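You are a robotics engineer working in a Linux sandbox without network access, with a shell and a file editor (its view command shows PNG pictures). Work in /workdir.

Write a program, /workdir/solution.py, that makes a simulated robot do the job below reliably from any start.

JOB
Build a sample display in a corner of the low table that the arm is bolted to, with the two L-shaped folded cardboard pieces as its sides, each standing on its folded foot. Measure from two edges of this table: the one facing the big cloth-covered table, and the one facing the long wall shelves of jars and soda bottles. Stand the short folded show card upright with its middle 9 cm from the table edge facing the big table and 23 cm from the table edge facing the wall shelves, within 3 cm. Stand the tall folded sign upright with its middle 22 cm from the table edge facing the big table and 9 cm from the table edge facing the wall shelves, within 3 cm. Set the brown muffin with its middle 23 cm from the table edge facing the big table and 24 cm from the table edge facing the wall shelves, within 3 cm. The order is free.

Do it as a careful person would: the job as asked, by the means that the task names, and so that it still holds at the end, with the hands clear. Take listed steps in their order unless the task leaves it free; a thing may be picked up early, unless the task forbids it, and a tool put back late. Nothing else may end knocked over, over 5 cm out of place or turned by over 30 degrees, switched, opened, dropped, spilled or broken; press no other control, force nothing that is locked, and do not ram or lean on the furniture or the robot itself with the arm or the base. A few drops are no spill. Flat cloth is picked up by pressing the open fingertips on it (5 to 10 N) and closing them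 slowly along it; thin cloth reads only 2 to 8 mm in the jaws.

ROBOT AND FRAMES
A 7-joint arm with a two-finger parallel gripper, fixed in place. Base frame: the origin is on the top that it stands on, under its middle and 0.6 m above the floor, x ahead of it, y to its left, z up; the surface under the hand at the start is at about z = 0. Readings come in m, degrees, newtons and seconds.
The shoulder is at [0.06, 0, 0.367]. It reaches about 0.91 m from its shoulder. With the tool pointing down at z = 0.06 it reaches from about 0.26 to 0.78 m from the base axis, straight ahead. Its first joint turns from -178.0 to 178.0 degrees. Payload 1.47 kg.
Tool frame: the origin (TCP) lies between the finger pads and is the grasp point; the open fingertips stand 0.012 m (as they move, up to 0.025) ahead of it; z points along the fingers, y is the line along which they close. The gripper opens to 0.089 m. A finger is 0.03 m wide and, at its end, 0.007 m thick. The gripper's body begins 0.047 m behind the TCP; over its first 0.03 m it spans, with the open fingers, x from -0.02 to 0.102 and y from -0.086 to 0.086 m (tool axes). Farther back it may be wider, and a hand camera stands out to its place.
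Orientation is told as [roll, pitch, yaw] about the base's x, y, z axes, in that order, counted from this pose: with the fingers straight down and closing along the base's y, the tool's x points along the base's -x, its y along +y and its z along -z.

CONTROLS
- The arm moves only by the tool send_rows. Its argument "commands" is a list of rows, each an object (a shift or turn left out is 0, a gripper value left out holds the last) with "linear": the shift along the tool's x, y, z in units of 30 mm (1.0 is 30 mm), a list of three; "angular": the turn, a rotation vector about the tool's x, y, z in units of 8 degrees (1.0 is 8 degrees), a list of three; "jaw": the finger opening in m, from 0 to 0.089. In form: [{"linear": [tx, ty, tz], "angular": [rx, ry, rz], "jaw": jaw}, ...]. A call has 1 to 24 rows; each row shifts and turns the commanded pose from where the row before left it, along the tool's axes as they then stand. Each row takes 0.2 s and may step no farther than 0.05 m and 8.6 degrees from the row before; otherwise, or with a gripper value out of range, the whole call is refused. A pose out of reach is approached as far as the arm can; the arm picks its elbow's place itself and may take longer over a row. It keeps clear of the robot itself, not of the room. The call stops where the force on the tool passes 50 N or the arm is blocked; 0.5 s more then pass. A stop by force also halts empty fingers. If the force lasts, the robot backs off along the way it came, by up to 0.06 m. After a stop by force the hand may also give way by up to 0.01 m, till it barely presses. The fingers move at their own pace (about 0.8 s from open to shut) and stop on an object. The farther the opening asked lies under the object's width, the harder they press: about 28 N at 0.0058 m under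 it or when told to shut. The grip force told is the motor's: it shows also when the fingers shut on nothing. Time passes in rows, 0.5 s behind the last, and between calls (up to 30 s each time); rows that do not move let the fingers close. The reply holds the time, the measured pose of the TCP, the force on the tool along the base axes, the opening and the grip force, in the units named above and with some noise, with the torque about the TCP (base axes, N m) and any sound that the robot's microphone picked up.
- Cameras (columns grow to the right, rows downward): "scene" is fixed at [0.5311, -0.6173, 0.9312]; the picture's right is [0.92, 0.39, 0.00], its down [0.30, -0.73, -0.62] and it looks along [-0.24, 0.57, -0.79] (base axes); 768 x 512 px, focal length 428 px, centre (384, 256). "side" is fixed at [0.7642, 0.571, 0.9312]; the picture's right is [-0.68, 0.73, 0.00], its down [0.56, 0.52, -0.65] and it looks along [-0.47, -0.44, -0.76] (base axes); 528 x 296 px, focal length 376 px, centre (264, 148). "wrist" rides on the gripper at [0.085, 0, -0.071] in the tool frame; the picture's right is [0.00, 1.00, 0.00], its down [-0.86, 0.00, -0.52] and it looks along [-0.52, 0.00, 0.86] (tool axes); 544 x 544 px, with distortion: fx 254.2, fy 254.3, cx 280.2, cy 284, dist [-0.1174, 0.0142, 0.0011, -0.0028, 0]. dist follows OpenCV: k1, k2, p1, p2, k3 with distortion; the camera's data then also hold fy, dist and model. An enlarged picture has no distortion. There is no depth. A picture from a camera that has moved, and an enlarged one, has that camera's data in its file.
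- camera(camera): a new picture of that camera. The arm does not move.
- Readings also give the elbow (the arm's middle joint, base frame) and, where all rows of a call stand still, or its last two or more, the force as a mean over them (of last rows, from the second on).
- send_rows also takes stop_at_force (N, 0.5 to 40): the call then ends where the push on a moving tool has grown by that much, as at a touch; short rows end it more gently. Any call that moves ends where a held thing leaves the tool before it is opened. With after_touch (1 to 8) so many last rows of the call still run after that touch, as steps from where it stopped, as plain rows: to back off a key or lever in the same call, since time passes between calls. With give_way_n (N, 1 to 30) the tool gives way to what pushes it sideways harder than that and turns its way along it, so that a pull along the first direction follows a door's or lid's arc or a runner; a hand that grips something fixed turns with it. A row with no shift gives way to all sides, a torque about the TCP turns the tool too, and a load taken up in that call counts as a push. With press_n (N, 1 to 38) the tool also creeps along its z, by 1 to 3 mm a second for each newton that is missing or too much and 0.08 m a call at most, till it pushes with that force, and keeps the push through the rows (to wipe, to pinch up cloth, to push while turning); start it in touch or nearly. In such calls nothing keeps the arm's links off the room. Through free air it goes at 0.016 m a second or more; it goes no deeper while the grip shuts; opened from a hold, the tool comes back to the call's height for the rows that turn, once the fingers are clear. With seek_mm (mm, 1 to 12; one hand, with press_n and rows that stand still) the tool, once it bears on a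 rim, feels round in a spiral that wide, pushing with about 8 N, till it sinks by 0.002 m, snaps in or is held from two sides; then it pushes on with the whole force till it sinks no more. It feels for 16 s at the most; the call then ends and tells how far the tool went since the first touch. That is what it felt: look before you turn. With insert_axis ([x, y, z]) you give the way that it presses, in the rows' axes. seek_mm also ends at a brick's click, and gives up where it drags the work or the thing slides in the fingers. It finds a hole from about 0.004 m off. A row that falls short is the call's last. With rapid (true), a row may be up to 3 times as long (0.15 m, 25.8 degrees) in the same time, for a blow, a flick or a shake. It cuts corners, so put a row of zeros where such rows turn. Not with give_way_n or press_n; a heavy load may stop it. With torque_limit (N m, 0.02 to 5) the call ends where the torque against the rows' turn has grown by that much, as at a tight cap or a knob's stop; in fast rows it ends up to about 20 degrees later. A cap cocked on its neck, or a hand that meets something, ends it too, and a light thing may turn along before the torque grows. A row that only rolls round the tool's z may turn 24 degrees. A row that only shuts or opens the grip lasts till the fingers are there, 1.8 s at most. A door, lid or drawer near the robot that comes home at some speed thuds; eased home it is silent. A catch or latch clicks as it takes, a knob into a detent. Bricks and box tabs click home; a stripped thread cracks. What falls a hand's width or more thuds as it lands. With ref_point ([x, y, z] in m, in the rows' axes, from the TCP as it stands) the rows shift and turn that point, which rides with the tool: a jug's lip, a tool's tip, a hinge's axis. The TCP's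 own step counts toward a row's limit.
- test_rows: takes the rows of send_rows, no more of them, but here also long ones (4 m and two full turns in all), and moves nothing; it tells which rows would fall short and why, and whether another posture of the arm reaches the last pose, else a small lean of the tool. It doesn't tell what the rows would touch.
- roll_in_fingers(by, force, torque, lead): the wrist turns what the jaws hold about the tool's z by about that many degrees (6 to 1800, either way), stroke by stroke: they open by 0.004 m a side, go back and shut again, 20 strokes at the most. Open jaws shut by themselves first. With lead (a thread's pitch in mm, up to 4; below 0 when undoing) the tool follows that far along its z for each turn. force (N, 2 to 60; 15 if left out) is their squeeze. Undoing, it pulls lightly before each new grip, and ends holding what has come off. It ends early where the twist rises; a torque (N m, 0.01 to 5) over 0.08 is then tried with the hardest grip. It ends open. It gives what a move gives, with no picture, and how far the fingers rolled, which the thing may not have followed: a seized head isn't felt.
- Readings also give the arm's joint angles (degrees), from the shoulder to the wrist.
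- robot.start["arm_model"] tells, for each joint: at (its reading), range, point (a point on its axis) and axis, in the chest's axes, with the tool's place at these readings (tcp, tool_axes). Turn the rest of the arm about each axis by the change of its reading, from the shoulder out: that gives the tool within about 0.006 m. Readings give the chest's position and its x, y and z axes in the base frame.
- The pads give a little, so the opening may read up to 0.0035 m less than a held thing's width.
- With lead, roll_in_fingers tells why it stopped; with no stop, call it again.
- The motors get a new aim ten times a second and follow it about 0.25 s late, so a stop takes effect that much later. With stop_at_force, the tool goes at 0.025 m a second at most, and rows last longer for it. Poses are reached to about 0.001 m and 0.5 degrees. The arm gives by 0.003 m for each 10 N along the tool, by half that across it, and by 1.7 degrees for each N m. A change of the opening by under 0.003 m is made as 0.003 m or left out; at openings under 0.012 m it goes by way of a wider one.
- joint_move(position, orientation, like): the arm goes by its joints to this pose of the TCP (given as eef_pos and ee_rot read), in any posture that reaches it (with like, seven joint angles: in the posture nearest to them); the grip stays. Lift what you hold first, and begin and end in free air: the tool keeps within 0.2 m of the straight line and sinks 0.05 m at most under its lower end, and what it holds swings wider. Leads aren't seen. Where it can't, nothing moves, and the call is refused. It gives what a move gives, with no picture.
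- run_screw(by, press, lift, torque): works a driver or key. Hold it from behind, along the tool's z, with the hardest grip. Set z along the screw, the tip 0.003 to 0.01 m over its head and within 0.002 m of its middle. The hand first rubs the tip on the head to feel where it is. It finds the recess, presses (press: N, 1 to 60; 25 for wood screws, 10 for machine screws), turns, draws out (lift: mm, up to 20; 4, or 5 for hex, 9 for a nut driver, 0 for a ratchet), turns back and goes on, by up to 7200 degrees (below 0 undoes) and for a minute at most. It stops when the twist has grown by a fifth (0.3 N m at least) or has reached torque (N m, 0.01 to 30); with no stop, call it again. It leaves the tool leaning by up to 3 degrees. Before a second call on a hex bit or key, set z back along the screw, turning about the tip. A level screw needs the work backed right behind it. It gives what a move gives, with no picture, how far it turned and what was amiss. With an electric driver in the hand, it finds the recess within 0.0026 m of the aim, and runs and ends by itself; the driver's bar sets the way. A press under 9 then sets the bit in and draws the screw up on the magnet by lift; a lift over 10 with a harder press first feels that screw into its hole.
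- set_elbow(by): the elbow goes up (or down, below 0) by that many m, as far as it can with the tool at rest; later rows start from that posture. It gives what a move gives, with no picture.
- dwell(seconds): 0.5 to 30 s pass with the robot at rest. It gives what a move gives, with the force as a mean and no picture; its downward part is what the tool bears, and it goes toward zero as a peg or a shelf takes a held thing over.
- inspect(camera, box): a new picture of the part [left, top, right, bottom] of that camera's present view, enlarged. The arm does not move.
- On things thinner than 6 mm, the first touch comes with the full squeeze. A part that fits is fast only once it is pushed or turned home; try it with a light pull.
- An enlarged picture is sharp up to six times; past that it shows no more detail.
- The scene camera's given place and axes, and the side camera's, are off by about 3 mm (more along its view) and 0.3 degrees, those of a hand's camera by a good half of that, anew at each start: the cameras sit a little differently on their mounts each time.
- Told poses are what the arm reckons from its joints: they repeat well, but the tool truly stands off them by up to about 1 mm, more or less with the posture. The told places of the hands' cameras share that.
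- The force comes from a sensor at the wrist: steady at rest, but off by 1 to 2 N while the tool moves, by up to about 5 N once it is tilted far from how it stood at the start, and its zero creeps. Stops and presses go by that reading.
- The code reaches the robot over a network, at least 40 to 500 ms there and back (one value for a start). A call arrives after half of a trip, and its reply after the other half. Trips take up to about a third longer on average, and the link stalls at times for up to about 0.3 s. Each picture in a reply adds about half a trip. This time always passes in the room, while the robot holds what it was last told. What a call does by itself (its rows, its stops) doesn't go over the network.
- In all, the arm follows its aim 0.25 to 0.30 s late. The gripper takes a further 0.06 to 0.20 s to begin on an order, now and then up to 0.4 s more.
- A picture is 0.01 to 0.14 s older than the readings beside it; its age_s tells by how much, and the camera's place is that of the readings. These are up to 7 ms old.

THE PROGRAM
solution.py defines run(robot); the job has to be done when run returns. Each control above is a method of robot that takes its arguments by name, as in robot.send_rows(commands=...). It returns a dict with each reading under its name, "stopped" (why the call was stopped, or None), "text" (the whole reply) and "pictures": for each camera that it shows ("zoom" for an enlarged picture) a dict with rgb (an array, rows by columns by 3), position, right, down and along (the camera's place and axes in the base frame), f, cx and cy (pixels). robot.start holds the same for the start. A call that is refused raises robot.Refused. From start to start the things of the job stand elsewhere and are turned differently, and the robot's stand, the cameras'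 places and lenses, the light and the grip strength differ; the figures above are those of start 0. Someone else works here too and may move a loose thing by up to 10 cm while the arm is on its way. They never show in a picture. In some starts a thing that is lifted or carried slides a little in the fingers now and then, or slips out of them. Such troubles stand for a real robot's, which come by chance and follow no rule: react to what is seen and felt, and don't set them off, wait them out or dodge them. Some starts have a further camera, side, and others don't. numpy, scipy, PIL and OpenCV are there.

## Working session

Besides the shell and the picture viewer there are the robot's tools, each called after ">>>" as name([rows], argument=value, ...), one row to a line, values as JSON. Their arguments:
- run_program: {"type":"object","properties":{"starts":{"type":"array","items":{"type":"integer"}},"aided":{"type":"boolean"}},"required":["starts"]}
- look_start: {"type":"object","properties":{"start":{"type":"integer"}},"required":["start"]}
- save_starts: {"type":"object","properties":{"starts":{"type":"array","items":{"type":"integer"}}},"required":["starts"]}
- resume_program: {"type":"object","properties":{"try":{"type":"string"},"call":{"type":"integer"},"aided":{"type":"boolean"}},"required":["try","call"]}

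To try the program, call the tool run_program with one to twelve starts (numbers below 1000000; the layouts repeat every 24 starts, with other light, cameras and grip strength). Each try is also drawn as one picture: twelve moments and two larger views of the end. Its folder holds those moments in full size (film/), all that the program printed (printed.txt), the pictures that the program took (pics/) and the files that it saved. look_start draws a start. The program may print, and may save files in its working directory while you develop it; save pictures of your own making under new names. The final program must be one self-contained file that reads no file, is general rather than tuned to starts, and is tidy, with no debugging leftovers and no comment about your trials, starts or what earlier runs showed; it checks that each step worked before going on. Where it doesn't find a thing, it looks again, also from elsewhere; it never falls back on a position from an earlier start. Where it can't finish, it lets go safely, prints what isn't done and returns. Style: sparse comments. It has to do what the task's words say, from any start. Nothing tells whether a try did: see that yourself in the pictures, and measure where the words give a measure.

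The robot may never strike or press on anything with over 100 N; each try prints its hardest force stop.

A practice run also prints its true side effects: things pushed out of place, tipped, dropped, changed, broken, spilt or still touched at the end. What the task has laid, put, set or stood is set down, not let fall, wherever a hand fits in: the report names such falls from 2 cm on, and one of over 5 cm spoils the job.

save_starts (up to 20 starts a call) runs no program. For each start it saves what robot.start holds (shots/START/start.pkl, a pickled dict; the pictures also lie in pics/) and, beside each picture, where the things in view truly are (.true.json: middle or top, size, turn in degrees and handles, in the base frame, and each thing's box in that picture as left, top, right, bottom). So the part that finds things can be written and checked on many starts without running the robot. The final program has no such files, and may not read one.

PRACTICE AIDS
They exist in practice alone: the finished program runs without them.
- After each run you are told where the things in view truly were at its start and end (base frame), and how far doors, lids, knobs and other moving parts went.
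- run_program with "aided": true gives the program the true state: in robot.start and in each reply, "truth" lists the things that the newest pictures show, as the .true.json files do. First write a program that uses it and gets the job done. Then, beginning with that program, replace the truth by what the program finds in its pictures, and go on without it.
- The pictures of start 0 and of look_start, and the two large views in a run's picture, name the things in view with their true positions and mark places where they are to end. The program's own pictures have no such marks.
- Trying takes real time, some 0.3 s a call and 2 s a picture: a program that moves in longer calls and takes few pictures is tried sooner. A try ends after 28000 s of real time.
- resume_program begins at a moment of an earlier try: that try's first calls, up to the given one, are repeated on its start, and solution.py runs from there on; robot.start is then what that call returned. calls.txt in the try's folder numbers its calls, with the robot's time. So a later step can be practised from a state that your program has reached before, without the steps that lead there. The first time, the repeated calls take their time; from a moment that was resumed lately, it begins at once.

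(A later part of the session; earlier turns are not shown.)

>>> run_program(starts=[240,241,242,243,244,245,246,247,248,249,250,251], aided=false)

```text
start 240: the program ran to its end; ended at 268 s after 140 calls; force stops 0; side effects: none; picture: runs/013_start240/film.png
truly, at the start (base frame, m): bread show card middle [0.272, -0.261, 0.099], turned 78.0 degrees; low side table top [0.304, -0.007, 0.0], turned -135.0 degrees; class sign middle [0.298, 0.437, 0.153], turned -135.0 degrees; muffin middle [0.502, -0.231, 0.025], turned 177.0 degrees; apple middle [0.253, -0.426, 0.033], turned -135.0 degrees
truly, at the end (base frame, m): bread show card middle [0.594, 0.101, 0.099], turned -45.0 degrees; low side table top [0.304, -0.007, 0.0], turned -135.0 degrees; class sign middle [0.601, -0.091, 0.153], turned -135.0 degrees; muffin middle [0.486, 0.008, 0.024]
truly, parts that move: napkin dispenser front turns from 0 (shut) to 85 (open) degrees: -0 at the start, -0 to -0 on the way, -0 at the end
Done: the tall sign stands 21.8 cm from the big table's side and 9.1 cm from the shelves' side.
Done: the short show card stands 8.7 cm from the big table's side and 23.1 cm from the shelves' side.
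Done: the muffin stands 22.8 cm from the big table's side and 24.3 cm from the shelves' side.

start 241: the program ran to its end; ended at 248 s after 144 calls; force stops 0; side effects: none; picture: runs/013_start241/film.png
truly, at the start (base frame, m): bread show card middle [0.419, -0.324, 0.099], turned -1.0 degrees; low side table top [0.304, -0.007, 0.0], turned -135.0 degrees; class sign middle [0.268, 0.292, 0.153], turned -135.0 degrees; muffin middle [0.211, 0.076, 0.025], turned 21.0 degrees; apple middle [0.199, -0.269, 0.033], turned -135.0 degrees
truly, at the end (base frame, m): bread show card middle [0.594, 0.093, 0.099], turned -45.0 degrees; low side table top [0.304, -0.007, 0.0], turned -135.0 degrees; class sign middle [0.599, -0.095, 0.153], turned -135.0 degrees; muffin middle [0.489, 0.005, 0.024]
Done: the tall sign stands 22.4 cm from the big table's side and 9.1 cm from the shelves' side.
Done: the short show card stands 9.3 cm from the big table's side and 22.7 cm from the shelves' side.
Done: the muffin stands 23.1 cm from the big table's side and 23.9 cm from the shelves' side.

start 242: the program ran to its end; ended at 220 s after 138 calls; force stops 0; side effects: none; picture: runs/013_start242/film.png
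truly, at the start (base frame, m): bread show card middle [0.412, 0.023, 0.099], turned 105.0 degrees; low side table top [0.22, 0.21, 0.0], turned -90.0 degrees; class sign middle [0.121, 0.307, 0.153], turned -90.0 degrees; muffin middle [0.202, 0.142, 0.025], turned 51.0 degrees; lunch box middle [0.192, 0.845, 0.317], turned -88.0 degrees; recipe sheet middle [0.183, 0.841, 0.37], its own corners [[0.072, 0.977, 0.355], [0.083, 0.698, 0.343], [0.295, 0.705, 0.382], [0.284, 0.984, 0.392]], 100% lying open; blue lunch box lid middle [0.186, 0.848, 0.355], turned -88.0 degrees
truly, at the end (base frame, m): bread show card middle [0.351, 0.491, 0.099], turned 0.0 degrees; low side table top [0.22, 0.21, 0.0], turned -90.0 degrees; class sign middle [0.493, 0.358, 0.153], turned -90.0 degrees; muffin middle [0.342, 0.35, 0.024]
Done: the tall sign stands 22.1 cm from the big table's side and 8.8 cm from the shelves' side.
Done: the short show card stands 8.7 cm from the big table's side and 23.0 cm from the shelves' side.
Done: the muffin stands 22.9 cm from the big table's side and 24.0 cm from the shelves' side.

start 243: the program ran to its end; ended at 214 s after 135 calls; force stops 0; side effects: none; picture: runs/013_start243/film.png
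truly, at the start (base frame, m): bread show card middle [0.52, 0.146, 0.099], turned 140.0 degrees; low side table top [0.22, 0.21, 0.0], turned -90.0 degrees; class sign middle [0.083, 0.402, 0.153], turned -90.0 degrees; muffin middle [0.266, 0.314, 0.025], turned 32.0 degrees; recipe sheet middle [0.183, 0.841, 0.37], its own corners [[0.071, 0.977, 0.355], [0.083, 0.698, 0.343], [0.295, 0.706, 0.382], [0.284, 0.984, 0.392]], 100% lying open; lunch box middle [0.192, 0.845, 0.317], turned -88.0 degrees; blue lunch box lid middle [0.186, 0.848, 0.355], turned -88.0 degrees; pink lunch box lid middle [0.191, 0.849, 0.29], turned -91.0 degrees; lunch box middle [0.193, 0.846, 0.269], turned -91.0 degrees; purple lunch box lid middle [0.192, 0.85, 0.241], turned -89.0 degrees; lunch box middle [0.194, 0.847, 0.221], turned -89.0 degrees; green lunch box lid middle [0.193, 0.851, 0.193], turned -92.0 degrees; lunch box middle [0.195, 0.848, 0.173], turned -92.0 degrees; napkin dispenser middle [-0.1, 0.846, 0.244], turned -95.0 degrees
truly, at the end (base frame, m): bread show card middle [0.345, 0.488, 0.099], turned 0.0 degrees; low side table top [0.22, 0.21, 0.0], turned -90.0 degrees; class sign middle [0.491, 0.362, 0.153], turned -90.0 degrees; muffin middle [0.342, 0.351, 0.024]
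Done: the tall sign stands 22.0 cm from the big table's side and 9.3 cm from the shelves' side.
Done: the short show card stands 9.4 cm from the big table's side and 23.8 cm from the shelves' side.
Done: the muffin stands 23.1 cm from the big table's side and 23.9 cm from the shelves' side.

start 244: the program ran to its end; ended at 266 s after 170 calls; force stops 0; side effects: none; picture: runs/013_start244/film.png
truly, at the start (base frame, m): bread show card middle [0.477, 0.092, 0.099], turned -169.0 degrees; low side table top [0.22, 0.16, 0.0], turned -90.0 degrees; class sign middle [0.078, 0.33, 0.153], turned -110.0 degrees; muffin middle [0.212, 0.34, 0.025], turned -82.0 degrees; apple middle [0.344, -0.1, 0.033], turned -90.0 degrees
truly, at the end (base frame, m): bread show card middle [0.348, 0.439, 0.099], turned 0.0 degrees; low side table top [0.22, 0.16, 0.0], turned -90.0 degrees; class sign middle [0.489, 0.311, 0.153], turned -90.0 degrees; muffin middle [0.34, 0.301, 0.024]
the sign no longer sits in the fingers as it was taken; looking again
Done: the tall sign stands 22.0 cm from the big table's side and 9.2 cm from the shelves' side.
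Done: the short show card stands 9.1 cm from the big table's side and 23.4 cm from the shelves' side.
Done: the muffin stands 23.0 cm from the big table's side and 24.2 cm from the shelves' side.

start 245: the program ran to its end; ended at 333 s after 198 calls; force stops 0; side effects: none; picture: runs/013_start245/film.png
truly, at the start (base frame, m): bread show card middle [0.492, -0.021, 0.099], turned -116.0 degrees; low side table top [0.304, -0.007, 0.0], turned -135.0 degrees; class sign middle [0.246, 0.377, 0.153], turned -135.0 degrees; muffin middle [0.313, 0.146, 0.025], turned 66.0 degrees; recipe sheet middle [0.724, 0.465, 0.37], its own corners [[0.741, 0.64, 0.355], [0.552, 0.435, 0.343], [0.708, 0.29, 0.382], [0.896, 0.495, 0.392]], 100% lying open; blue lunch box lid middle [0.731, 0.468, 0.355], turned -133.0 degrees; spare pink lid middle [0.731, 0.469, 0.365], turned -133.0 degrees; lunch box middle [0.733, 0.462, 0.317], turned -133.0 degrees; pink lunch box lid middle [0.735, 0.465, 0.29], turned -136.0 degrees; lunch box middle [0.735, 0.462, 0.269], turned -136.0 degrees; purple lunch box lid middle [0.736, 0.465, 0.241], turned -134.0 degrees; lunch box middle [0.736, 0.462, 0.221], turned -134.0 degrees; napkin dispenser middle [0.527, 0.669, 0.244], turned -140.0 degrees; green lunch box lid middle [0.738, 0.465, 0.193], turned -137.0 degrees; lunch box middle [0.737, 0.462, 0.173], turned -137.0 degrees; dip tub middle [0.792, 0.466, 0.348], turned -132.0 degrees
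truly, at the end (base frame, m): bread show card middle [0.596, 0.101, 0.099], turned -45.0 degrees; low side table top [0.304, -0.007, 0.0], turned -135.0 degrees; class sign middle [0.605, -0.095, 0.153], turned -135.0 degrees; muffin middle [0.489, 0.008, 0.024]; recipe sheet middle [0.724, 0.465, 0.37], its own corners [[0.741, 0.64, 0.355], [0.552, 0.435, 0.343], [0.708, 0.29, 0.382], [0.896, 0.495, 0.392]], 100% lying open; spare pink lid middle [0.731, 0.469, 0.365], turned -133.0 degrees; blue lunch box lid middle [0.731, 0.468, 0.355], turned -133.0 degrees; lunch box middle [0.733, 0.462, 0.317], turned -133.0 degrees
the card no longer sits in the fingers as it was taken; looking again
the sign no longer sits in the fingers as it was taken; looking again
Done: the tall sign stands 21.9 cm from the big table's side and 8.6 cm from the shelves' side.
Done: the short show card stands 8.6 cm from the big table's side and 23.0 cm from the shelves' side.
Done: the muffin stands 22.9 cm from the big table's side and 24.0 cm from the shelves' side.

start 246: the program ran to its end; ended at 210 s after 139 calls; force stops 0; side effects: none; picture: runs/013_start246/film.png
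truly, at the start (base frame, m): bread show card middle [0.51, 0.166, 0.099], turned 136.0 degrees; low side table top [0.22, 0.26, 0.0], turned -90.0 degrees; class sign middle [0.035, 0.44, 0.153], turned -90.0 degrees; muffin middle [0.269, 0.224, 0.025], turned 116.0 degrees; recipe sheet middle [0.183, 0.891, 0.37], its own corners [[0.071, 1.027, 0.355], [0.083, 0.748, 0.343], [0.295, 0.756, 0.382], [0.284, 1.034, 0.392]], 100% lying open; lunch box middle [0.192, 0.895, 0.317], turned -88.0 degrees; blue lunch box lid middle [0.186, 0.898, 0.355], turned -88.0 degrees; pink lunch box lid middle [0.191, 0.899, 0.29], turned -91.0 degrees; lunch box middle [0.193, 0.896, 0.269], turned -91.0 degrees; purple lunch box lid middle [0.192, 0.9, 0.241], turned -89.0 degrees; lunch box middle [0.194, 0.897, 0.221], turned -89.0 degrees; green lunch box lid middle [0.193, 0.901, 0.193], turned -92.0 degrees; lunch box middle [0.195, 0.898, 0.173], turned -92.0 degrees
truly, at the end (base frame, m): bread show card middle [0.351, 0.537, 0.099], turned 0.0 degrees; low side table top [0.22, 0.26, 0.0], turned -90.0 degrees; class sign middle [0.493, 0.408, 0.153], turned -90.0 degrees; muffin middle [0.34, 0.397, 0.024]
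Done: the tall sign stands 22.0 cm from the big table's side and 8.9 cm from the shelves' side.
Done: the short show card stands 9.1 cm from the big table's side and 23.0 cm from the shelves' side.
Done: the muffin stands 23.1 cm from the big table's side and 24.0 cm from the shelves' side.

start 247: the program ran to its end; ended at 256 s after 158 calls; force stops 0; side effects: none; picture: runs/013_start247/film.png
truly, at the start (base frame, m): bread show card middle [0.253, -0.317, 0.099], turned 109.0 degrees; low side table top [0.16, -0.22, 0.0], turned 180.0 degrees; class sign middle [0.315, 0.049, 0.153], turned -179.0 degrees; muffin middle [0.227, -0.097, 0.025], turned -53.0 degrees
truly, at the end (base frame, m): bread show card middle [0.443, -0.35, 0.099], turned -90.0 degrees; low side table top [0.16, -0.22, 0.0], turned 180.0 degrees; class sign middle [0.316, -0.485, 0.153], turned 180.0 degrees; muffin middle [0.304, -0.337, 0.024]; recipe sheet middle [0.791, -0.183, 0.37], its own corners [[0.927, -0.072, 0.355], [0.648, -0.083, 0.343], [0.655, -0.296, 0.382], [0.934, -0.284, 0.392]], 100% lying open; spare pink lid middle [0.798, -0.186, 0.365], turned -178.0 degrees; blue lunch box lid middle [0.798, -0.186, 0.355], turned -178.0 degrees; lunch box middle [0.795, -0.192, 0.317], turned -178.0 degrees; pink lunch box lid middle [0.799, -0.191, 0.29], turned 179.0 degrees
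the muffin is no longer where it was; looking again
Done: the tall sign stands 21.6 cm from the big table's side and 9.2 cm from the shelves' side.
Done: the short show card stands 8.7 cm from the big table's side and 22.8 cm from the shelves' side.
Done: the muffin stands 22.8 cm from the big table's side and 24.2 cm from the shelves' side.

start 248: the program ran to its end; ended at 214 s after 138 calls; force stops 0; side effects: none; picture: runs/013_start248/film.png
truly, at the start (base frame, m): bread show card middle [0.564, -0.168, 0.1], turned 121.0 degrees; low side table top [0.304, -0.007, 0.0], turned -135.0 degrees; class sign middle [0.296, 0.359, 0.153], turned -135.0 degrees; muffin middle [0.407, 0.128, 0.025], turned 107.0 degrees; lunch box middle [0.733, 0.462, 0.317], turned -133.0 degrees; lunch box middle [0.735, 0.462, 0.269], turned -136.0 degrees; pink lunch box lid middle [0.735, 0.465, 0.29], turned -136.0 degrees; recipe sheet middle [0.724, 0.465, 0.37], its own corners [[0.741, 0.64, 0.355], [0.553, 0.435, 0.343], [0.708, 0.29, 0.382], [0.897, 0.495, 0.392]], 100% lying open; blue lunch box lid middle [0.731, 0.468, 0.355], turned -133.0 degrees; purple lunch box lid middle [0.737, 0.465, 0.241], turned -134.0 degrees; lunch box middle [0.736, 0.462, 0.221], turned -134.0 degrees; spare pink lid middle [0.731, 0.469, 0.365], turned -133.0 degrees; green lunch box lid middle [0.738, 0.465, 0.193], turned -137.0 degrees; lunch box middle [0.738, 0.462, 0.173], turned -137.0 degrees; dip tub lid middle [0.792, 0.466, 0.335], turned -132.0 degrees; napkin dispenser middle [0.527, 0.669, 0.244], turned -140.0 degrees
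truly, at the end (base frame, m): bread show card middle [0.594, 0.098, 0.099], turned -45.0 degrees; low side table top [0.304, -0.007, 0.0], turned -135.0 degrees; class sign middle [0.6, -0.093, 0.153], turned -135.0 degrees; muffin middle [0.487, 0.007, 0.024]; recipe sheet middle [0.724, 0.465, 0.37], its own corners [[0.741, 0.64, 0.355], [0.553, 0.435, 0.343], [0.708, 0.29, 0.382], [0.897, 0.495, 0.392]], 100% lying open; spare pink lid middle [0.731, 0.469, 0.365], turned -133.0 degrees; blue lunch box lid middle [0.731, 0.468, 0.355], turned -133.0 degrees; lunch box middle [0.733, 0.462, 0.317], turned -133.0 degrees
Done: the tall sign stands 22.2 cm from the big table's side and 9.1 cm from the shelves' side.
Done: the short show card stands 9.1 cm from the big table's side and 22.9 cm from the shelves' side.
Done: the muffin stands 23.0 cm from the big table's side and 24.1 cm from the shelves' side.

start 249: the program ran to its end; ended at 196 s after 130 calls; force stops 0; side effects: none; picture: runs/013_start249/film.png
truly, at the start (base frame, m): bread show card middle [0.289, 0.183, 0.099], turned -43.0 degrees; low side table top [0.17, 0.16, 0.0], turned -90.0 degrees; class sign middle [0.021, 0.315, 0.153], turned -90.0 degrees; muffin middle [0.266, 0.033, 0.025], turned 20.0 degrees
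truly, at the end (base frame, m): bread show card middle [0.303, 0.443, 0.099], turned 0.0 degrees; low side table top [0.17, 0.16, 0.0], turned -90.0 degrees; class sign middle [0.443, 0.298, 0.153], turned -90.0 degrees; muffin middle [0.292, 0.302, 0.024]; recipe sheet middle [0.133, 0.791, 0.37], its own corners [[0.022, 0.927, 0.355], [0.033, 0.648, 0.343], [0.245, 0.655, 0.382], [0.234, 0.934, 0.392]], 100% lying open; blue lunch box lid middle [0.136, 0.798, 0.355], turned -88.0 degrees; lunch box middle [0.142, 0.795, 0.317], turned -88.0 degrees; pink lunch box lid middle [0.141, 0.799, 0.29], turned -91.0 degrees; lunch box middle [0.143, 0.796, 0.269], turned -91.0 degrees
Done: the tall sign stands 23.2 cm from the big table's side and 8.9 cm from the shelves' side.
Done: the short show card stands 8.6 cm from the big table's side and 22.9 cm from the shelves' side.
Done: the muffin stands 22.9 cm from the big table's side and 24.1 cm from the shelves' side.

start 250: the program ran to its end; ended at 205 s after 139 calls; force stops 0; side effects: none; picture: runs/013_start250/film.png
truly, at the start (base frame, m): bread show card middle [0.5, 0.058, 0.099], turned -48.0 degrees; low side table top [0.22, 0.21, 0.0], turned -90.0 degrees; class sign middle [0.183, 0.162, 0.153], turned -90.0 degrees; muffin middle [0.293, 0.225, 0.025], turned -152.0 degrees
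truly, at the end (base frame, m): bread show card middle [0.342, 0.488, 0.099], turned 0.0 degrees; low side table top [0.22, 0.21, 0.0], turned -90.0 degrees; class sign middle [0.49, 0.357, 0.153], turned -90.0 degrees; muffin middle [0.341, 0.349, 0.024]
Done: the tall sign stands 22.0 cm from the big table's side and 9.1 cm from the shelves' side.
Done: the short show card stands 8.9 cm from the big table's side and 24.0 cm from the shelves' side.
Done: the muffin stands 22.9 cm from the big table's side and 24.2 cm from the shelves' side.

start 251: the program ran to its end; ended at 183 s after 132 calls; force stops 0; side effects: none; picture: runs/013_start251/film.png
truly, at the start (base frame, m): bread show card middle [0.514, 0.267, 0.099], turned 87.0 degrees; low side table top [0.22, 0.21, 0.0], turned -90.0 degrees; class sign middle [0.155, 0.334, 0.153], turned -90.0 degrees; muffin middle [0.016, 0.309, 0.025], turned -127.0 degrees; apple middle [0.379, -0.05, 0.033], turned -90.0 degrees
truly, at the end (base frame, m): bread show card middle [0.348, 0.493, 0.099], turned 0.0 degrees; low side table top [0.22, 0.21, 0.0], turned -90.0 degrees; class sign middle [0.489, 0.36, 0.153], turned -90.0 degrees; muffin middle [0.339, 0.352, 0.024]
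Done: the tall sign stands 22.2 cm from the big table's side and 9.0 cm from the shelves' side.
Done: the short show card stands 8.7 cm from the big table's side and 23.0 cm from the shelves' side.
Done: the muffin stands 23.0 cm from the big table's side and 24.1 cm from the shelves' side.
```

>>> run_program(starts=[252,253,254,255,256,257,258,259,260,261,262,263], aided=false)

```text
start 252: the program ran to its end; ended at 218 s after 144 calls; force stops 0; side effects: none; picture: runs/014_start252/film.png
truly, at the start (base frame, m): bread show card middle [0.379, -0.102, 0.099], turned 171.0 degrees; low side table top [0.339, 0.028, 0.0], turned -135.0 degrees; class sign middle [0.221, 0.335, 0.153], turned -135.0 degrees; muffin middle [0.242, 0.121, 0.025], turned 9.0 degrees
truly, at the end (base frame, m): bread show card middle [0.628, 0.133, 0.099], turned -45.0 degrees; low side table top [0.339, 0.028, 0.0], turned -135.0 degrees; class sign middle [0.639, -0.046, 0.153], turned -135.0 degrees; muffin middle [0.521, 0.047, 0.024]
Done: the tall sign stands 21.1 cm from the big table's side and 9.3 cm from the shelves' side.
Done: the short show card stands 9.1 cm from the big table's side and 22.7 cm from the shelves' side.
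Done: the muffin stands 22.9 cm from the big table's side and 24.2 cm from the shelves' side.

start 253: the program ran to its end; ended at 201 s after 137 calls; force stops 0; side effects: none; picture: runs/014_start253/film.png
truly, at the start (base frame, m): bread show card middle [0.598, -0.107, 0.099], turned -148.0 degrees; low side table top [0.339, 0.028, 0.0], turned -135.0 degrees; class sign middle [0.335, 0.433, 0.153], turned -135.0 degrees; muffin middle [0.446, 0.058, 0.025], turned 87.0 degrees
truly, at the end (base frame, m): bread show card middle [0.629, 0.136, 0.099], turned -45.0 degrees; low side table top [0.339, 0.028, 0.0], turned -135.0 degrees; class sign middle [0.638, -0.057, 0.153], turned -135.0 degrees; muffin middle [0.524, 0.042, 0.024]
Done: the tall sign stands 22.0 cm from the big table's side and 8.8 cm from the shelves' side.
Done: the short show card stands 8.8 cm from the big table's side and 22.9 cm from the shelves' side.
Done: the muffin stands 23.0 cm from the big table's side and 23.9 cm from the shelves' side.

start 254: the program ran to its end; ended at 291 s after 175 calls; force stops 0; side effects: none; picture: runs/014_start254/film.png
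truly, at the start (base frame, m): bread show card middle [0.28, -0.111, 0.099], turned -33.0 degrees; low side table top [0.304, -0.007, 0.0], turned -135.0 degrees; class sign middle [0.464, 0.178, 0.153], turned -135.0 degrees; muffin middle [0.158, 0.232, 0.025], turned 58.0 degrees; apple middle [0.224, -0.295, 0.033], turned -135.0 degrees
truly, at the end (base frame, m): bread show card middle [0.587, 0.1, 0.099], turned -45.0 degrees; low side table top [0.304, -0.007, 0.0], turned -135.0 degrees; class sign middle [0.598, -0.092, 0.153], turned -136.0 degrees; muffin middle [0.487, 0.007, 0.024]
the muffin no longer sits in the fingers as it was taken; looking again
Done: the tall sign stands 22.0 cm from the big table's side and 9.3 cm from the shelves' side.
Done: the short show card stands 9.3 cm from the big table's side and 23.6 cm from the shelves' side.
Done: the muffin stands 22.9 cm from the big table's side and 24.0 cm from the shelves' side.

start 255: the program ran to its end; ended at 224 s after 151 calls; force stops 0; side effects: none; picture: runs/014_start255/film.png
truly, at the start (base frame, m): bread show card middle [0.41, 0.278, 0.099], turned -149.0 degrees; low side table top [0.22, 0.21, 0.0], turned -90.0 degrees; class sign middle [0.047, 0.32, 0.153], turned -90.0 degrees; muffin middle [0.253, 0.218, 0.025], turned 31.0 degrees
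truly, at the end (base frame, m): bread show card middle [0.351, 0.491, 0.099], turned 0.0 degrees; low side table top [0.22, 0.21, 0.0], turned -90.0 degrees; class sign middle [0.492, 0.358, 0.153], turned -90.0 degrees; muffin middle [0.338, 0.349, 0.024]
the muffin is no longer where it was; looking again
Done: the tall sign stands 22.1 cm from the big table's side and 8.7 cm from the shelves' side.
Done: the short show card stands 8.8 cm from the big table's side and 22.8 cm from the shelves' side.
Done: the muffin stands 23.0 cm from the big table's side and 24.1 cm from the shelves' side.

start 256: the program ran to its end; ended at 273 s after 158 calls; force stops 0; side effects: none; picture: runs/014_start256/film.png
truly, at the start (base frame, m): bread show card middle [0.218, -0.394, 0.099], turned 54.0 degrees; low side table top [0.26, -0.17, 0.0], turned 180.0 degrees; class sign middle [0.517, -0.12, 0.153], turned 180.0 degrees; muffin middle [0.246, 0.036, 0.025], turned 70.0 degrees; recipe sheet middle [0.891, -0.134, 0.37], its own corners [[1.027, -0.022, 0.355], [0.748, -0.033, 0.343], [0.755, -0.246, 0.382], [1.034, -0.234, 0.392]], 100% lying open; lunch box middle [0.895, -0.143, 0.317], turned -178.0 degrees
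truly, at the end (base frame, m): bread show card middle [0.54, -0.293, 0.099], turned -90.0 degrees; low side table top [0.26, -0.17, 0.0], turned 180.0 degrees; class sign middle [0.411, -0.439, 0.153], turned -180.0 degrees; muffin middle [0.4, -0.287, 0.024]
the muffin is no longer where it was; looking again
Done: the tall sign stands 22.0 cm from the big table's side and 9.3 cm from the shelves' side.
Done: the short show card stands 9.0 cm from the big table's side and 23.8 cm from the shelves' side.
Done: the muffin stands 23.0 cm from the big table's side and 24.5 cm from the shelves' side.

start 257: the program ran to its end; ended at 192 s after 135 calls; force stops 0; side effects: none; picture: runs/014_start257/film.png
truly, at the start (base frame, m): bread show card middle [0.109, -0.21, 0.099], turned -104.0 degrees; low side table top [0.26, -0.22, 0.0], turned 180.0 degrees; class sign middle [0.431, -0.147, 0.153], turned 180.0 degrees; muffin middle [0.176, -0.059, 0.025], turned 106.0 degrees; recipe sheet middle [0.891, -0.184, 0.37], its own corners [[1.027, -0.072, 0.355], [0.748, -0.083, 0.343], [0.755, -0.296, 0.382], [1.034, -0.284, 0.392]], 100% lying open
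truly, at the end (base frame, m): bread show card middle [0.543, -0.353, 0.099], turned -90.0 degrees; low side table top [0.26, -0.22, 0.0], turned 180.0 degrees; class sign middle [0.413, -0.492, 0.153], turned -180.0 degrees; muffin middle [0.404, -0.341, 0.024]
Done: the tall sign stands 21.8 cm from the big table's side and 9.3 cm from the shelves' side.
Done: the short show card stands 8.8 cm from the big table's side and 23.0 cm from the shelves' side.
Done: the muffin stands 22.7 cm from the big table's side and 24.3 cm from the shelves' side.

start 258: the program ran to its end; ended at 336 s after 197 calls; force stops 0; side effects: none; picture: runs/014_start258/film.png
truly, at the start (base frame, m): bread show card middle [0.308, -0.501, 0.099], turned 0.0 degrees; low side table top [0.21, -0.22, 0.0], turned 180.0 degrees; class sign middle [0.49, -0.137, 0.153], turned 180.0 degrees; muffin middle [0.248, -0.121, 0.025], turned 132.0 degrees; napkin dispenser middle [0.846, 0.1, 0.244], turned 175.0 degrees; napkin dispenser front middle [0.852, 0.164, 0.239], turned to -0.0 degrees (shut 0.0, open 85.0); lunch box middle [0.845, -0.193, 0.317], turned -178.0 degrees; recipe sheet middle [0.841, -0.184, 0.37], its own corners [[0.977, -0.072, 0.355], [0.698, -0.083, 0.343], [0.705, -0.296, 0.382], [0.984, -0.284, 0.392]], 100% lying open; lunch box middle [0.846, -0.193, 0.269], turned 179.0 degrees; pink lunch box lid middle [0.849, -0.191, 0.29], turned 179.0 degrees; blue lunch box lid middle [0.848, -0.186, 0.355], turned -178.0 degrees; spare pink lid middle [0.848, -0.186, 0.365], turned -178.0 degrees; purple lunch box lid middle [0.85, -0.192, 0.241], turned -179.0 degrees; lunch box middle [0.847, -0.194, 0.221], turned -179.0 degrees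; green lunch box lid middle [0.851, -0.194, 0.193], turned 178.0 degrees; lunch box middle [0.848, -0.195, 0.173], turned 178.0 degrees
truly, at the end (base frame, m): bread show card middle [0.483, -0.341, 0.099], turned -90.0 degrees; low side table top [0.21, -0.22, 0.0], turned 180.0 degrees; class sign middle [0.357, -0.489, 0.153], turned -180.0 degrees; muffin middle [0.346, -0.341, 0.024]; recipe sheet middle [0.841, -0.184, 0.37], its own corners [[0.977, -0.072, 0.355], [0.698, -0.083, 0.343], [0.705, -0.296, 0.382], [0.984, -0.284, 0.392]], 100% lying open; spare pink lid middle [0.848, -0.186, 0.365], turned -178.0 degrees; blue lunch box lid middle [0.848, -0.186, 0.355], turned -178.0 degrees; lunch box middle [0.845, -0.193, 0.317], turned -178.0 degrees
truly, parts that move: napkin dispenser front turns from 0 (shut) to 85 (open) degrees: -0 at the start, -0 to -0 on the way, -0 at the end
the sign no longer sits in the fingers as it was taken; looking again
the sign no longer sits in the fingers as it was taken; looking again
Done: the tall sign stands 21.9 cm from the big table's side and 9.2 cm from the shelves' side.
Done: the short show card stands 9.3 cm from the big table's side and 24.1 cm from the shelves' side.
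Done: the muffin stands 23.0 cm from the big table's side and 24.2 cm from the shelves' side.

start 259: the program ran to its end; ended at 210 s after 140 calls; force stops 0; side effects: none; picture: runs/014_start259/film.png
truly, at the start (base frame, m): bread show card middle [0.374, -0.079, 0.099], turned -140.0 degrees; low side table top [0.22, 0.21, 0.0], turned -90.0 degrees; class sign middle [0.155, 0.378, 0.153], turned -90.0 degrees; muffin middle [0.286, 0.089, 0.025], turned -130.0 degrees
truly, at the end (base frame, m): bread show card middle [0.352, 0.49, 0.099], turned 0.0 degrees; low side table top [0.22, 0.21, 0.0], turned -90.0 degrees; class sign middle [0.493, 0.359, 0.153], turned -90.0 degrees; muffin middle [0.342, 0.348, 0.024]
Done: the tall sign stands 22.0 cm from the big table's side and 8.9 cm from the shelves' side.
Done: the short show card stands 8.8 cm from the big table's side and 23.1 cm from the shelves' side.
Done: the muffin stands 23.2 cm from the big table's side and 24.0 cm from the shelves' side.

start 260: the program ran to its end; ended at 245 s after 137 calls; force stops 0; side effects: none; picture: runs/014_start260/film.png
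truly, at the start (base frame, m): bread show card middle [0.312, 0.072, 0.099], turned -158.0 degrees; low side table top [0.22, 0.21, 0.0], turned -90.0 degrees; class sign middle [0.06, 0.505, 0.153], turned -90.0 degrees; muffin middle [0.485, 0.208, 0.025], turned -124.0 degrees; recipe sheet middle [0.183, 0.841, 0.37], its own corners [[0.072, 0.977, 0.355], [0.083, 0.698, 0.343], [0.295, 0.705, 0.382], [0.284, 0.984, 0.392]], 100% lying open; lunch box middle [0.192, 0.845, 0.317], turned -88.0 degrees; pink lunch box lid middle [0.191, 0.849, 0.29], turned -91.0 degrees; lunch box middle [0.193, 0.846, 0.269], turned -91.0 degrees; purple lunch box lid middle [0.192, 0.85, 0.241], turned -89.0 degrees
truly, at the end (base frame, m): bread show card middle [0.351, 0.491, 0.099], turned -1.0 degrees; low side table top [0.22, 0.21, 0.0], turned -90.0 degrees; class sign middle [0.49, 0.362, 0.153], turned -90.0 degrees; muffin middle [0.34, 0.35, 0.024]
truly, parts that move: napkin dispenser front turns from 0 (shut) to 85 (open) degrees: -0 at the start, -0 to -0 on the way, -0 at the end
Done: the tall sign stands 21.7 cm from the big table's side and 9.0 cm from the shelves' side.
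Done: the short show card stands 8.6 cm from the big table's side and 23.1 cm from the shelves' side.
Done: the muffin stands 23.0 cm from the big table's side and 24.2 cm from the shelves' side.

start 261: the program did not end by itself; ended at 146 s after 95 calls; force stops 0; side effects: none; picture: runs/014_start261/film.png
truly, at the start (base frame, m): bread show card middle [0.452, -0.03, 0.099], turned 72.0 degrees; low side table top [0.22, 0.01, 0.0], turned -90.0 degrees; class sign middle [0.224, 0.189, 0.153], turned -90.0 degrees; muffin middle [0.129, -0.172, 0.025], turned -14.0 degrees
truly, at the end (base frame, m): bread show card middle [0.35, 0.29, 0.099], turned 0.0 degrees; low side table top [0.22, 0.01, 0.0], turned -90.0 degrees; class sign middle [0.224, 0.189, 0.153], turned -90.0 degrees; muffin middle [0.339, 0.148, 0.024]

start 262: the program ran to its end; ended at 227 s after 142 calls; force stops 0; side effects: none; picture: runs/014_start262/film.png
truly, at the start (base frame, m): bread show card middle [0.286, -0.406, 0.099], turned -97.0 degrees; low side table top [0.269, -0.042, 0.0], turned -135.0 degrees; class sign middle [0.289, 0.374, 0.153], turned -135.0 degrees; muffin middle [0.428, 0.127, 0.025], turned -121.0 degrees; apple middle [0.186, -0.327, 0.033], turned -135.0 degrees
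truly, at the end (base frame, m): bread show card middle [0.552, 0.064, 0.099], turned -45.0 degrees; low side table top [0.269, -0.042, 0.0], turned -135.0 degrees; class sign middle [0.56, -0.126, 0.153], turned -135.0 degrees; muffin middle [0.448, -0.029, 0.024]
truly, parts that move: napkin dispenser front turns from 0 (shut) to 85 (open) degrees: -0 at the start, -0 to -0 on the way, -0 at the end
Done: the tall sign stands 21.9 cm from the big table's side and 9.2 cm from the shelves' side.
Done: the short show card stands 9.2 cm from the big table's side and 23.2 cm from the shelves' side.
Done: the muffin stands 23.1 cm from the big table's side and 24.1 cm from the shelves' side.

start 263: the program ran to its end; ended at 350 s after 202 calls; force stops 0; side effects: none; picture: runs/014_start263/film.png
truly, at the start (base frame, m): bread show card middle [0.432, 0.033, 0.099], turned 180.0 degrees; low side table top [0.22, 0.21, 0.0], turned -90.0 degrees; class sign middle [-0.003, 0.322, 0.153], turned -90.0 degrees; muffin middle [0.337, 0.233, 0.025], turned 45.0 degrees
truly, at the end (base frame, m): bread show card middle [0.35, 0.49, 0.099], turned 0.0 degrees; low side table top [0.22, 0.21, 0.0], turned -90.0 degrees; class sign middle [0.488, 0.352, 0.153], turned -90.0 degrees; muffin middle [0.34, 0.348, 0.024]
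the card no longer sits in the fingers as it was taken; looking again
the card no longer sits in the fingers as it was taken; looking again
Done: the tall sign stands 22.6 cm from the big table's side and 9.4 cm from the shelves' side.
Done: the short show card stands 8.7 cm from the big table's side and 23.2 cm from the shelves' side.
Done: the muffin stands 22.9 cm from the big table's side and 24.3 cm from the shelves' side.
```

View /workdir/runs/013_start245/film.png

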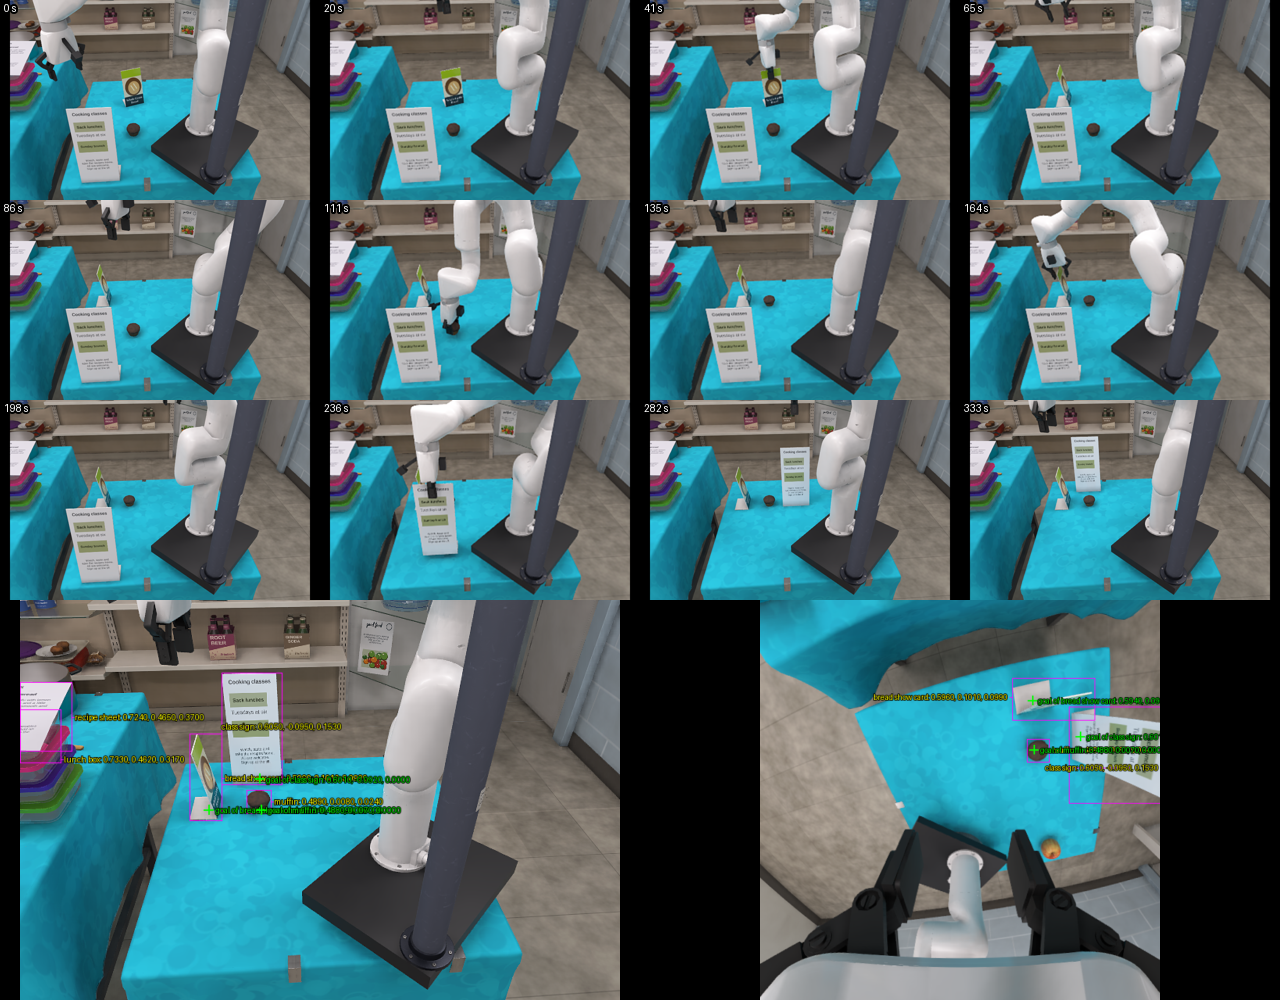

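```bash
cd /workdir/runs/014_start261 && ls -la . && cat printed.txt && tail -25 calls.txt | cut -c1-260 && ls -la --time-style=full-iso pics | tail -12; free -m; nproc
```

```text
total 1536
drwxr-xr-x  4 agent agent    4096 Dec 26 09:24 .
drwxr-xr-x 98 agent agent    4096 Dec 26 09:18 ..
-rw-r--r--  1 agent agent    1777 Jan  1  1970 calls.txt
drwxr-xr-x  2 agent agent    4096 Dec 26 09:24 film
-rw-r--r--  1 agent agent 1501523 Jan  1  1970 film.png
drwxr-xr-x  2 agent agent    4096 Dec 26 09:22 pics
-rw-r--r--  1 agent agent       0 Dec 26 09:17 printed.txt
-rw-r--r--  1 agent agent   47819 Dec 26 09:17 solution.py
71 109.1 s send_rows
72 110.8 s dwell
73 110.9 s camera
74 114.4 s send_rows
75 116.0 s dwell
76 116.2 s camera
77 119.9 s send_rows
78 121.5 s dwell
79 121.7 s camera
80 125.2 s send_rows
81 126.8 s dwell
82 127.0 s camera
83 130.0 s send_rows
84 131.7 s dwell
85 133.2 s send_rows
86 135.3 s send_rows
87 138.0 s send_rows
88 139.9 s joint_move
89 140.0 s camera
90 142.5 s joint_move
91 142.6 s camera
92 145.1 s joint_move
93 145.2 s camera
94 145.5 s camera
95 145.7 s camera
-rw-r--r-- 1 agent agent    279 1970-01-01 00:00:00.000000000 +0000 100_wrist.json
-rw-r--r-- 1 agent agent 319247 1970-01-01 00:00:00.000000000 +0000 100_wrist.png
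-rw-r--r-- 1 agent agent    282 1970-01-01 00:00:00.000000000 +0000 108_wrist.json
-rw-r--r-- 1 agent agent 360751 1970-01-01 00:00:00.000000000 +0000 108_wrist.png
-rw-r--r-- 1 agent agent    280 1970-01-01 00:00:00.000000000 +0000 111_wrist.json
-rw-r--r-- 1 agent agent 348243 1970-01-01 00:00:00.000000000 +0000 111_wrist.png
-rw-r--r-- 1 agent agent    280 1970-01-01 00:00:00.000000000 +0000 113_wrist.json
-rw-r--r-- 1 agent agent 349572 1970-01-01 00:00:00.000000000 +0000 113_wrist.png
-rw-r--r-- 1 agent agent    197 1970-01-01 00:00:00.000000000 +0000 114_scene.json
-rw-r--r-- 1 agent agent 501859 1970-01-01 00:00:00.000000000 +0000 114_scene.png
-rw-r--r-- 1 agent agent    198 1970-01-01 00:00:00.000000000 +0000 115_side.json
-rw-r--r-- 1 agent agent 249019 1970-01-01 00:00:00.000000000 +0000 115_side.png
               total        used        free      shared  buff/cache   available
Mem:            3984         342        3612          13         252        3641
Swap:              0           0           0
2
```

View /workdir/runs/014_start261/film.png

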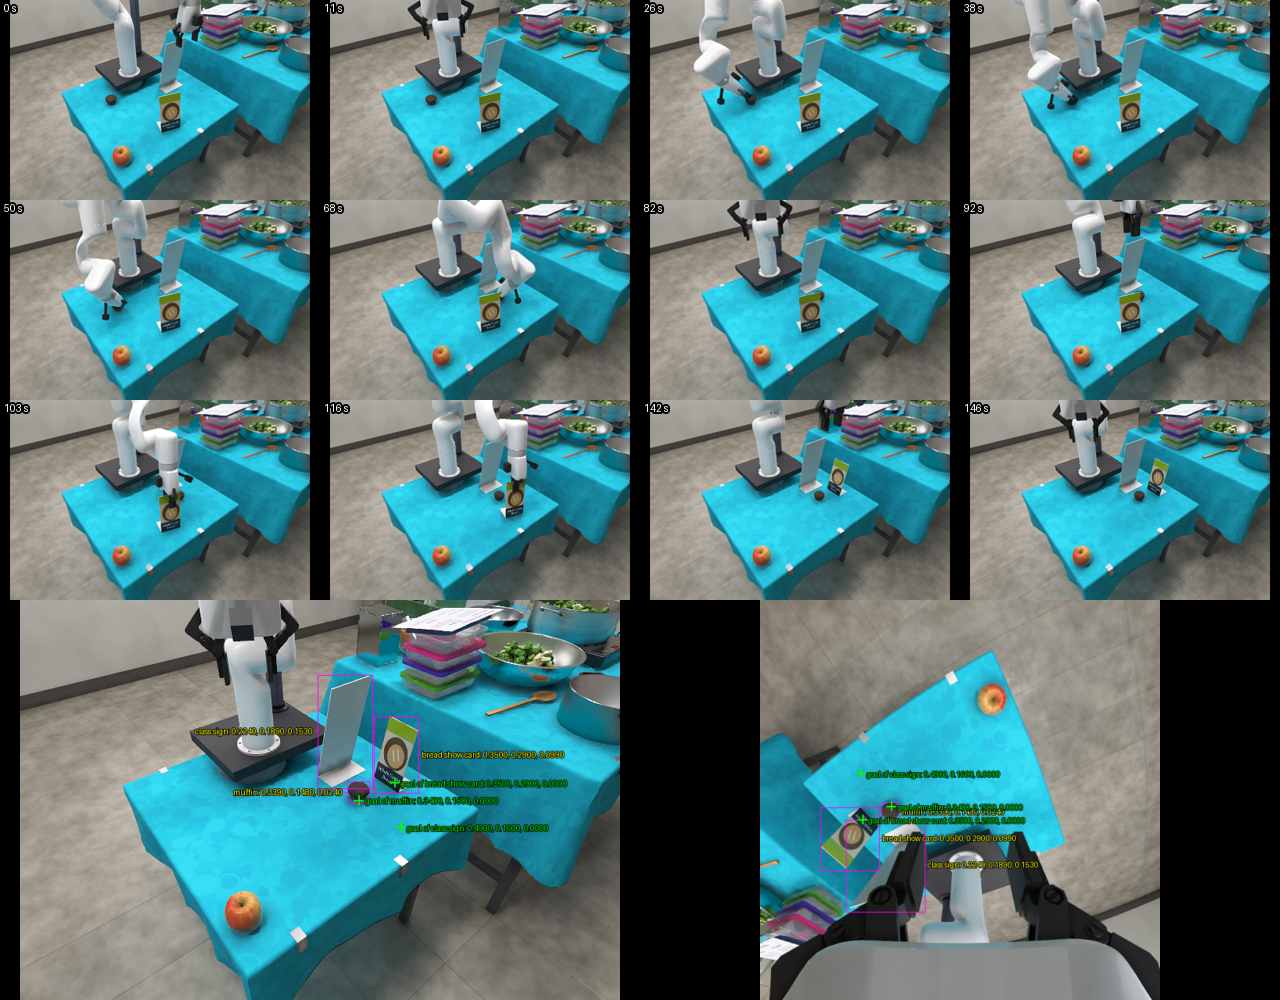

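```bash
cd /workdir/runs; ls -ld --time-style=full-iso 014_* 014_*/pics | awk '{print $7,$9}' | sort; cat 014_start261/pics/113_wrist.json; echo; cat 014_start261/pics/114_scene.json; echo; ls 014_start261/pics | tr '\n' ' '; cat /sys/fs/cgroup/memory.events 2>/dev/null; cat /sys/fs/cgroup/memory.peak /sys/fs/cgroup/memory.max 2>/dev/null; dmesg 2>/dev/null | tail -5; cd ../dev; cat runlib.py t_plan2.py
```

```text
09:22:45.392935144 014_start261/pics
09:24:24.810316943 014_start261
09:24:49.999655170 014_start257/pics
09:25:23.182319405 014_start257
09:25:48.116232908 014_start253/pics
09:25:56.196993438 014_start252/pics
09:26:01.099970734 014_start262/pics
09:26:06.900905654 014_start255/pics
09:26:16.709610159 014_start260/pics
09:26:22.650321913 014_start253
09:26:24.395487767 014_start259/pics
09:26:25.974322054 014_start262
09:26:33.122322355 014_start252
09:26:42.058322732 014_start255
09:26:49.354323040 014_start260
09:26:55.390323294 014_start259
09:27:30.081622629 014_start256/pics
09:28:00.130326025 014_start256
09:28:38.693196624 014_start254/pics
09:29:00.775163398 014_start263/pics
09:29:10.226328981 014_start254
09:29:10.692545231 014_start258/pics
09:29:35.854330062 014_start263
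09:29:44.126330411 014_start258
{"position": [0.5038, -0.2421, 0.5715], "right": [-0.4799, -0.8774, 0.0034], "down": [-0.7515, 0.413, 0.5145], "along": [-0.4528, 0.2444, -0.8574], "f": 254.2, "cx": 280.2, "cy": 284.0, "fy": 254.3, "dist": [-0.1174, 0.0142, 0.0011, -0.0028, 0], "model": "radial", "age_s": 0.037}
{"position": [0.9047, -0.4516, 0.7085], "right": [0.6303, 0.7763, 0.0], "down": [0.5087, -0.413, -0.7554], "along": [-0.5864, 0.4762, -0.6552], "f": 481.9, "cx": 384.0, "cy": 256.0, "age_s": 0.122}
000_scene.json 000_scene.png 000_side.json 000_side.png 000_wrist.json 000_wrist.png 004_wrist.json 004_wrist.png 006_wrist.json 006_wrist.png 008_wrist.json 008_wrist.png 009_scene.json 009_scene.png 010_side.json 010_side.png 015_wrist.json 015_wrist.png 016_scene.json 016_scene.png 018_wrist.json 018_wrist.png 021_wrist.json 021_wrist.png 026_wrist.json 026_wrist.png 037_wrist.json 037_wrist.png 041_wrist.json 041_wrist.png 045_wrist.json 045_wrist.png 048_wrist.json 048_wrist.png 052_wrist.json 052_wrist.png 060_wrist.json 060_wrist.png 062_wrist.json 062_wrist.png 065_wrist.json 065_wrist.png 066_scene.json 066_scene.png 067_side.json 067_side.png 072_wrist.json 072_wrist.png 073_scene.json 073_scene.png 075_wrist.json 075_wrist.png 077_wrist.json 077_wrist.png 083_wrist.json 083_wrist.png 089_wrist.json 089_wrist.png 093_wrist.json 093_wrist.png 096_wrist.json 096_wrist.png 100_wrist.json 100_wrist.png 108_wrist.json 108_wrist.png 111_wrist.json 111_wrist.png 113_wrist.json 113_wrist.png 114_scene.json 114_scene.png 115_side.json 115_side.png from lib import *; import pickle,glob,re
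N={'sign':'class sign','card':'bread show card','muffin':'muffin','apple':'apple'}
def views(run):
    pk=sorted(glob.glob(f'{run}/v*.pkl')); im=[f for f in sorted(glob.glob(f'{run}/pics/*.png')) if '/000_' not in f]
    assert len(pk)==len(im),(len(pk),len(im))
    return {int(p[-7:-4]):(p,i) for p,i in zip(pk,im)}
def get(run,n,V=None):
    p,i=(V or views(run))[n]; cam,pic,rd,tr=pickle.load(open(p,'rb')); pic['rgb']=cv2.imread(i)[:,:,::-1]
    tab=Table(*pickle.load(open(f'{run}/table.pkl','rb')))
    return View(cam,pic,rd).read(tab),rd,{t['name']:t for t in tr or []},tab
def draw(v,poses,ev=None):
    im=np.ascontiguousarray(v.rgb.astype(np.uint8)); im[v.robot|~v.seen]=im[v.robot|~v.seen]*.7
    if ev: im=np.ascontiguousarray(np.repeat((v.evidence[ev]*127+128).astype(np.uint8)[...,None],3,2))
    for n,p in poses.items():
        for part in SHAPES[n].parts: cv2.polylines(im,[cv2.convexHull(v.pixel(moved(p,part)).astype(np.int32))],True,(255,0,0),1)
    return im[:,:,::-1]
from t_plan import *
from multiprocessing import Pool
def one(a):
    s,name,k=a; rng=np.random.default_rng(s*100+k); tab,P=world(s)
    for _ in range(50):
        xy=P[name][:2,3]+rng.uniform(.05,.1)*unit(rng.uniform(0,2*np.pi)); pl=np.array([*xy,heading(P[name])])
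        if Room(tab,{n:p for n,p in P.items() if n!=name}).for_thing(name,pl[None])[0]>.012 and tab.inset(xy).min()>.05: break
    P[name]=frames(pl[None])[0]; t0=time.time(); out=solve(tab,P)
    return s,name,xy.round(3).tolist(),out,time.time()-t0
if __name__=='__main__':
    name=sys.argv[1]; n=0
    for r in Pool(2).imap(one,[(s,name,k) for s in range(24) for k in range(int(sys.argv[2]))]):
        n+=1
        if 'STUCK' in r[3] or '*' in r[3]: print(*r[:4],f'{r[4]:.0f}s',flush=True)
    print(n,'cases')
```

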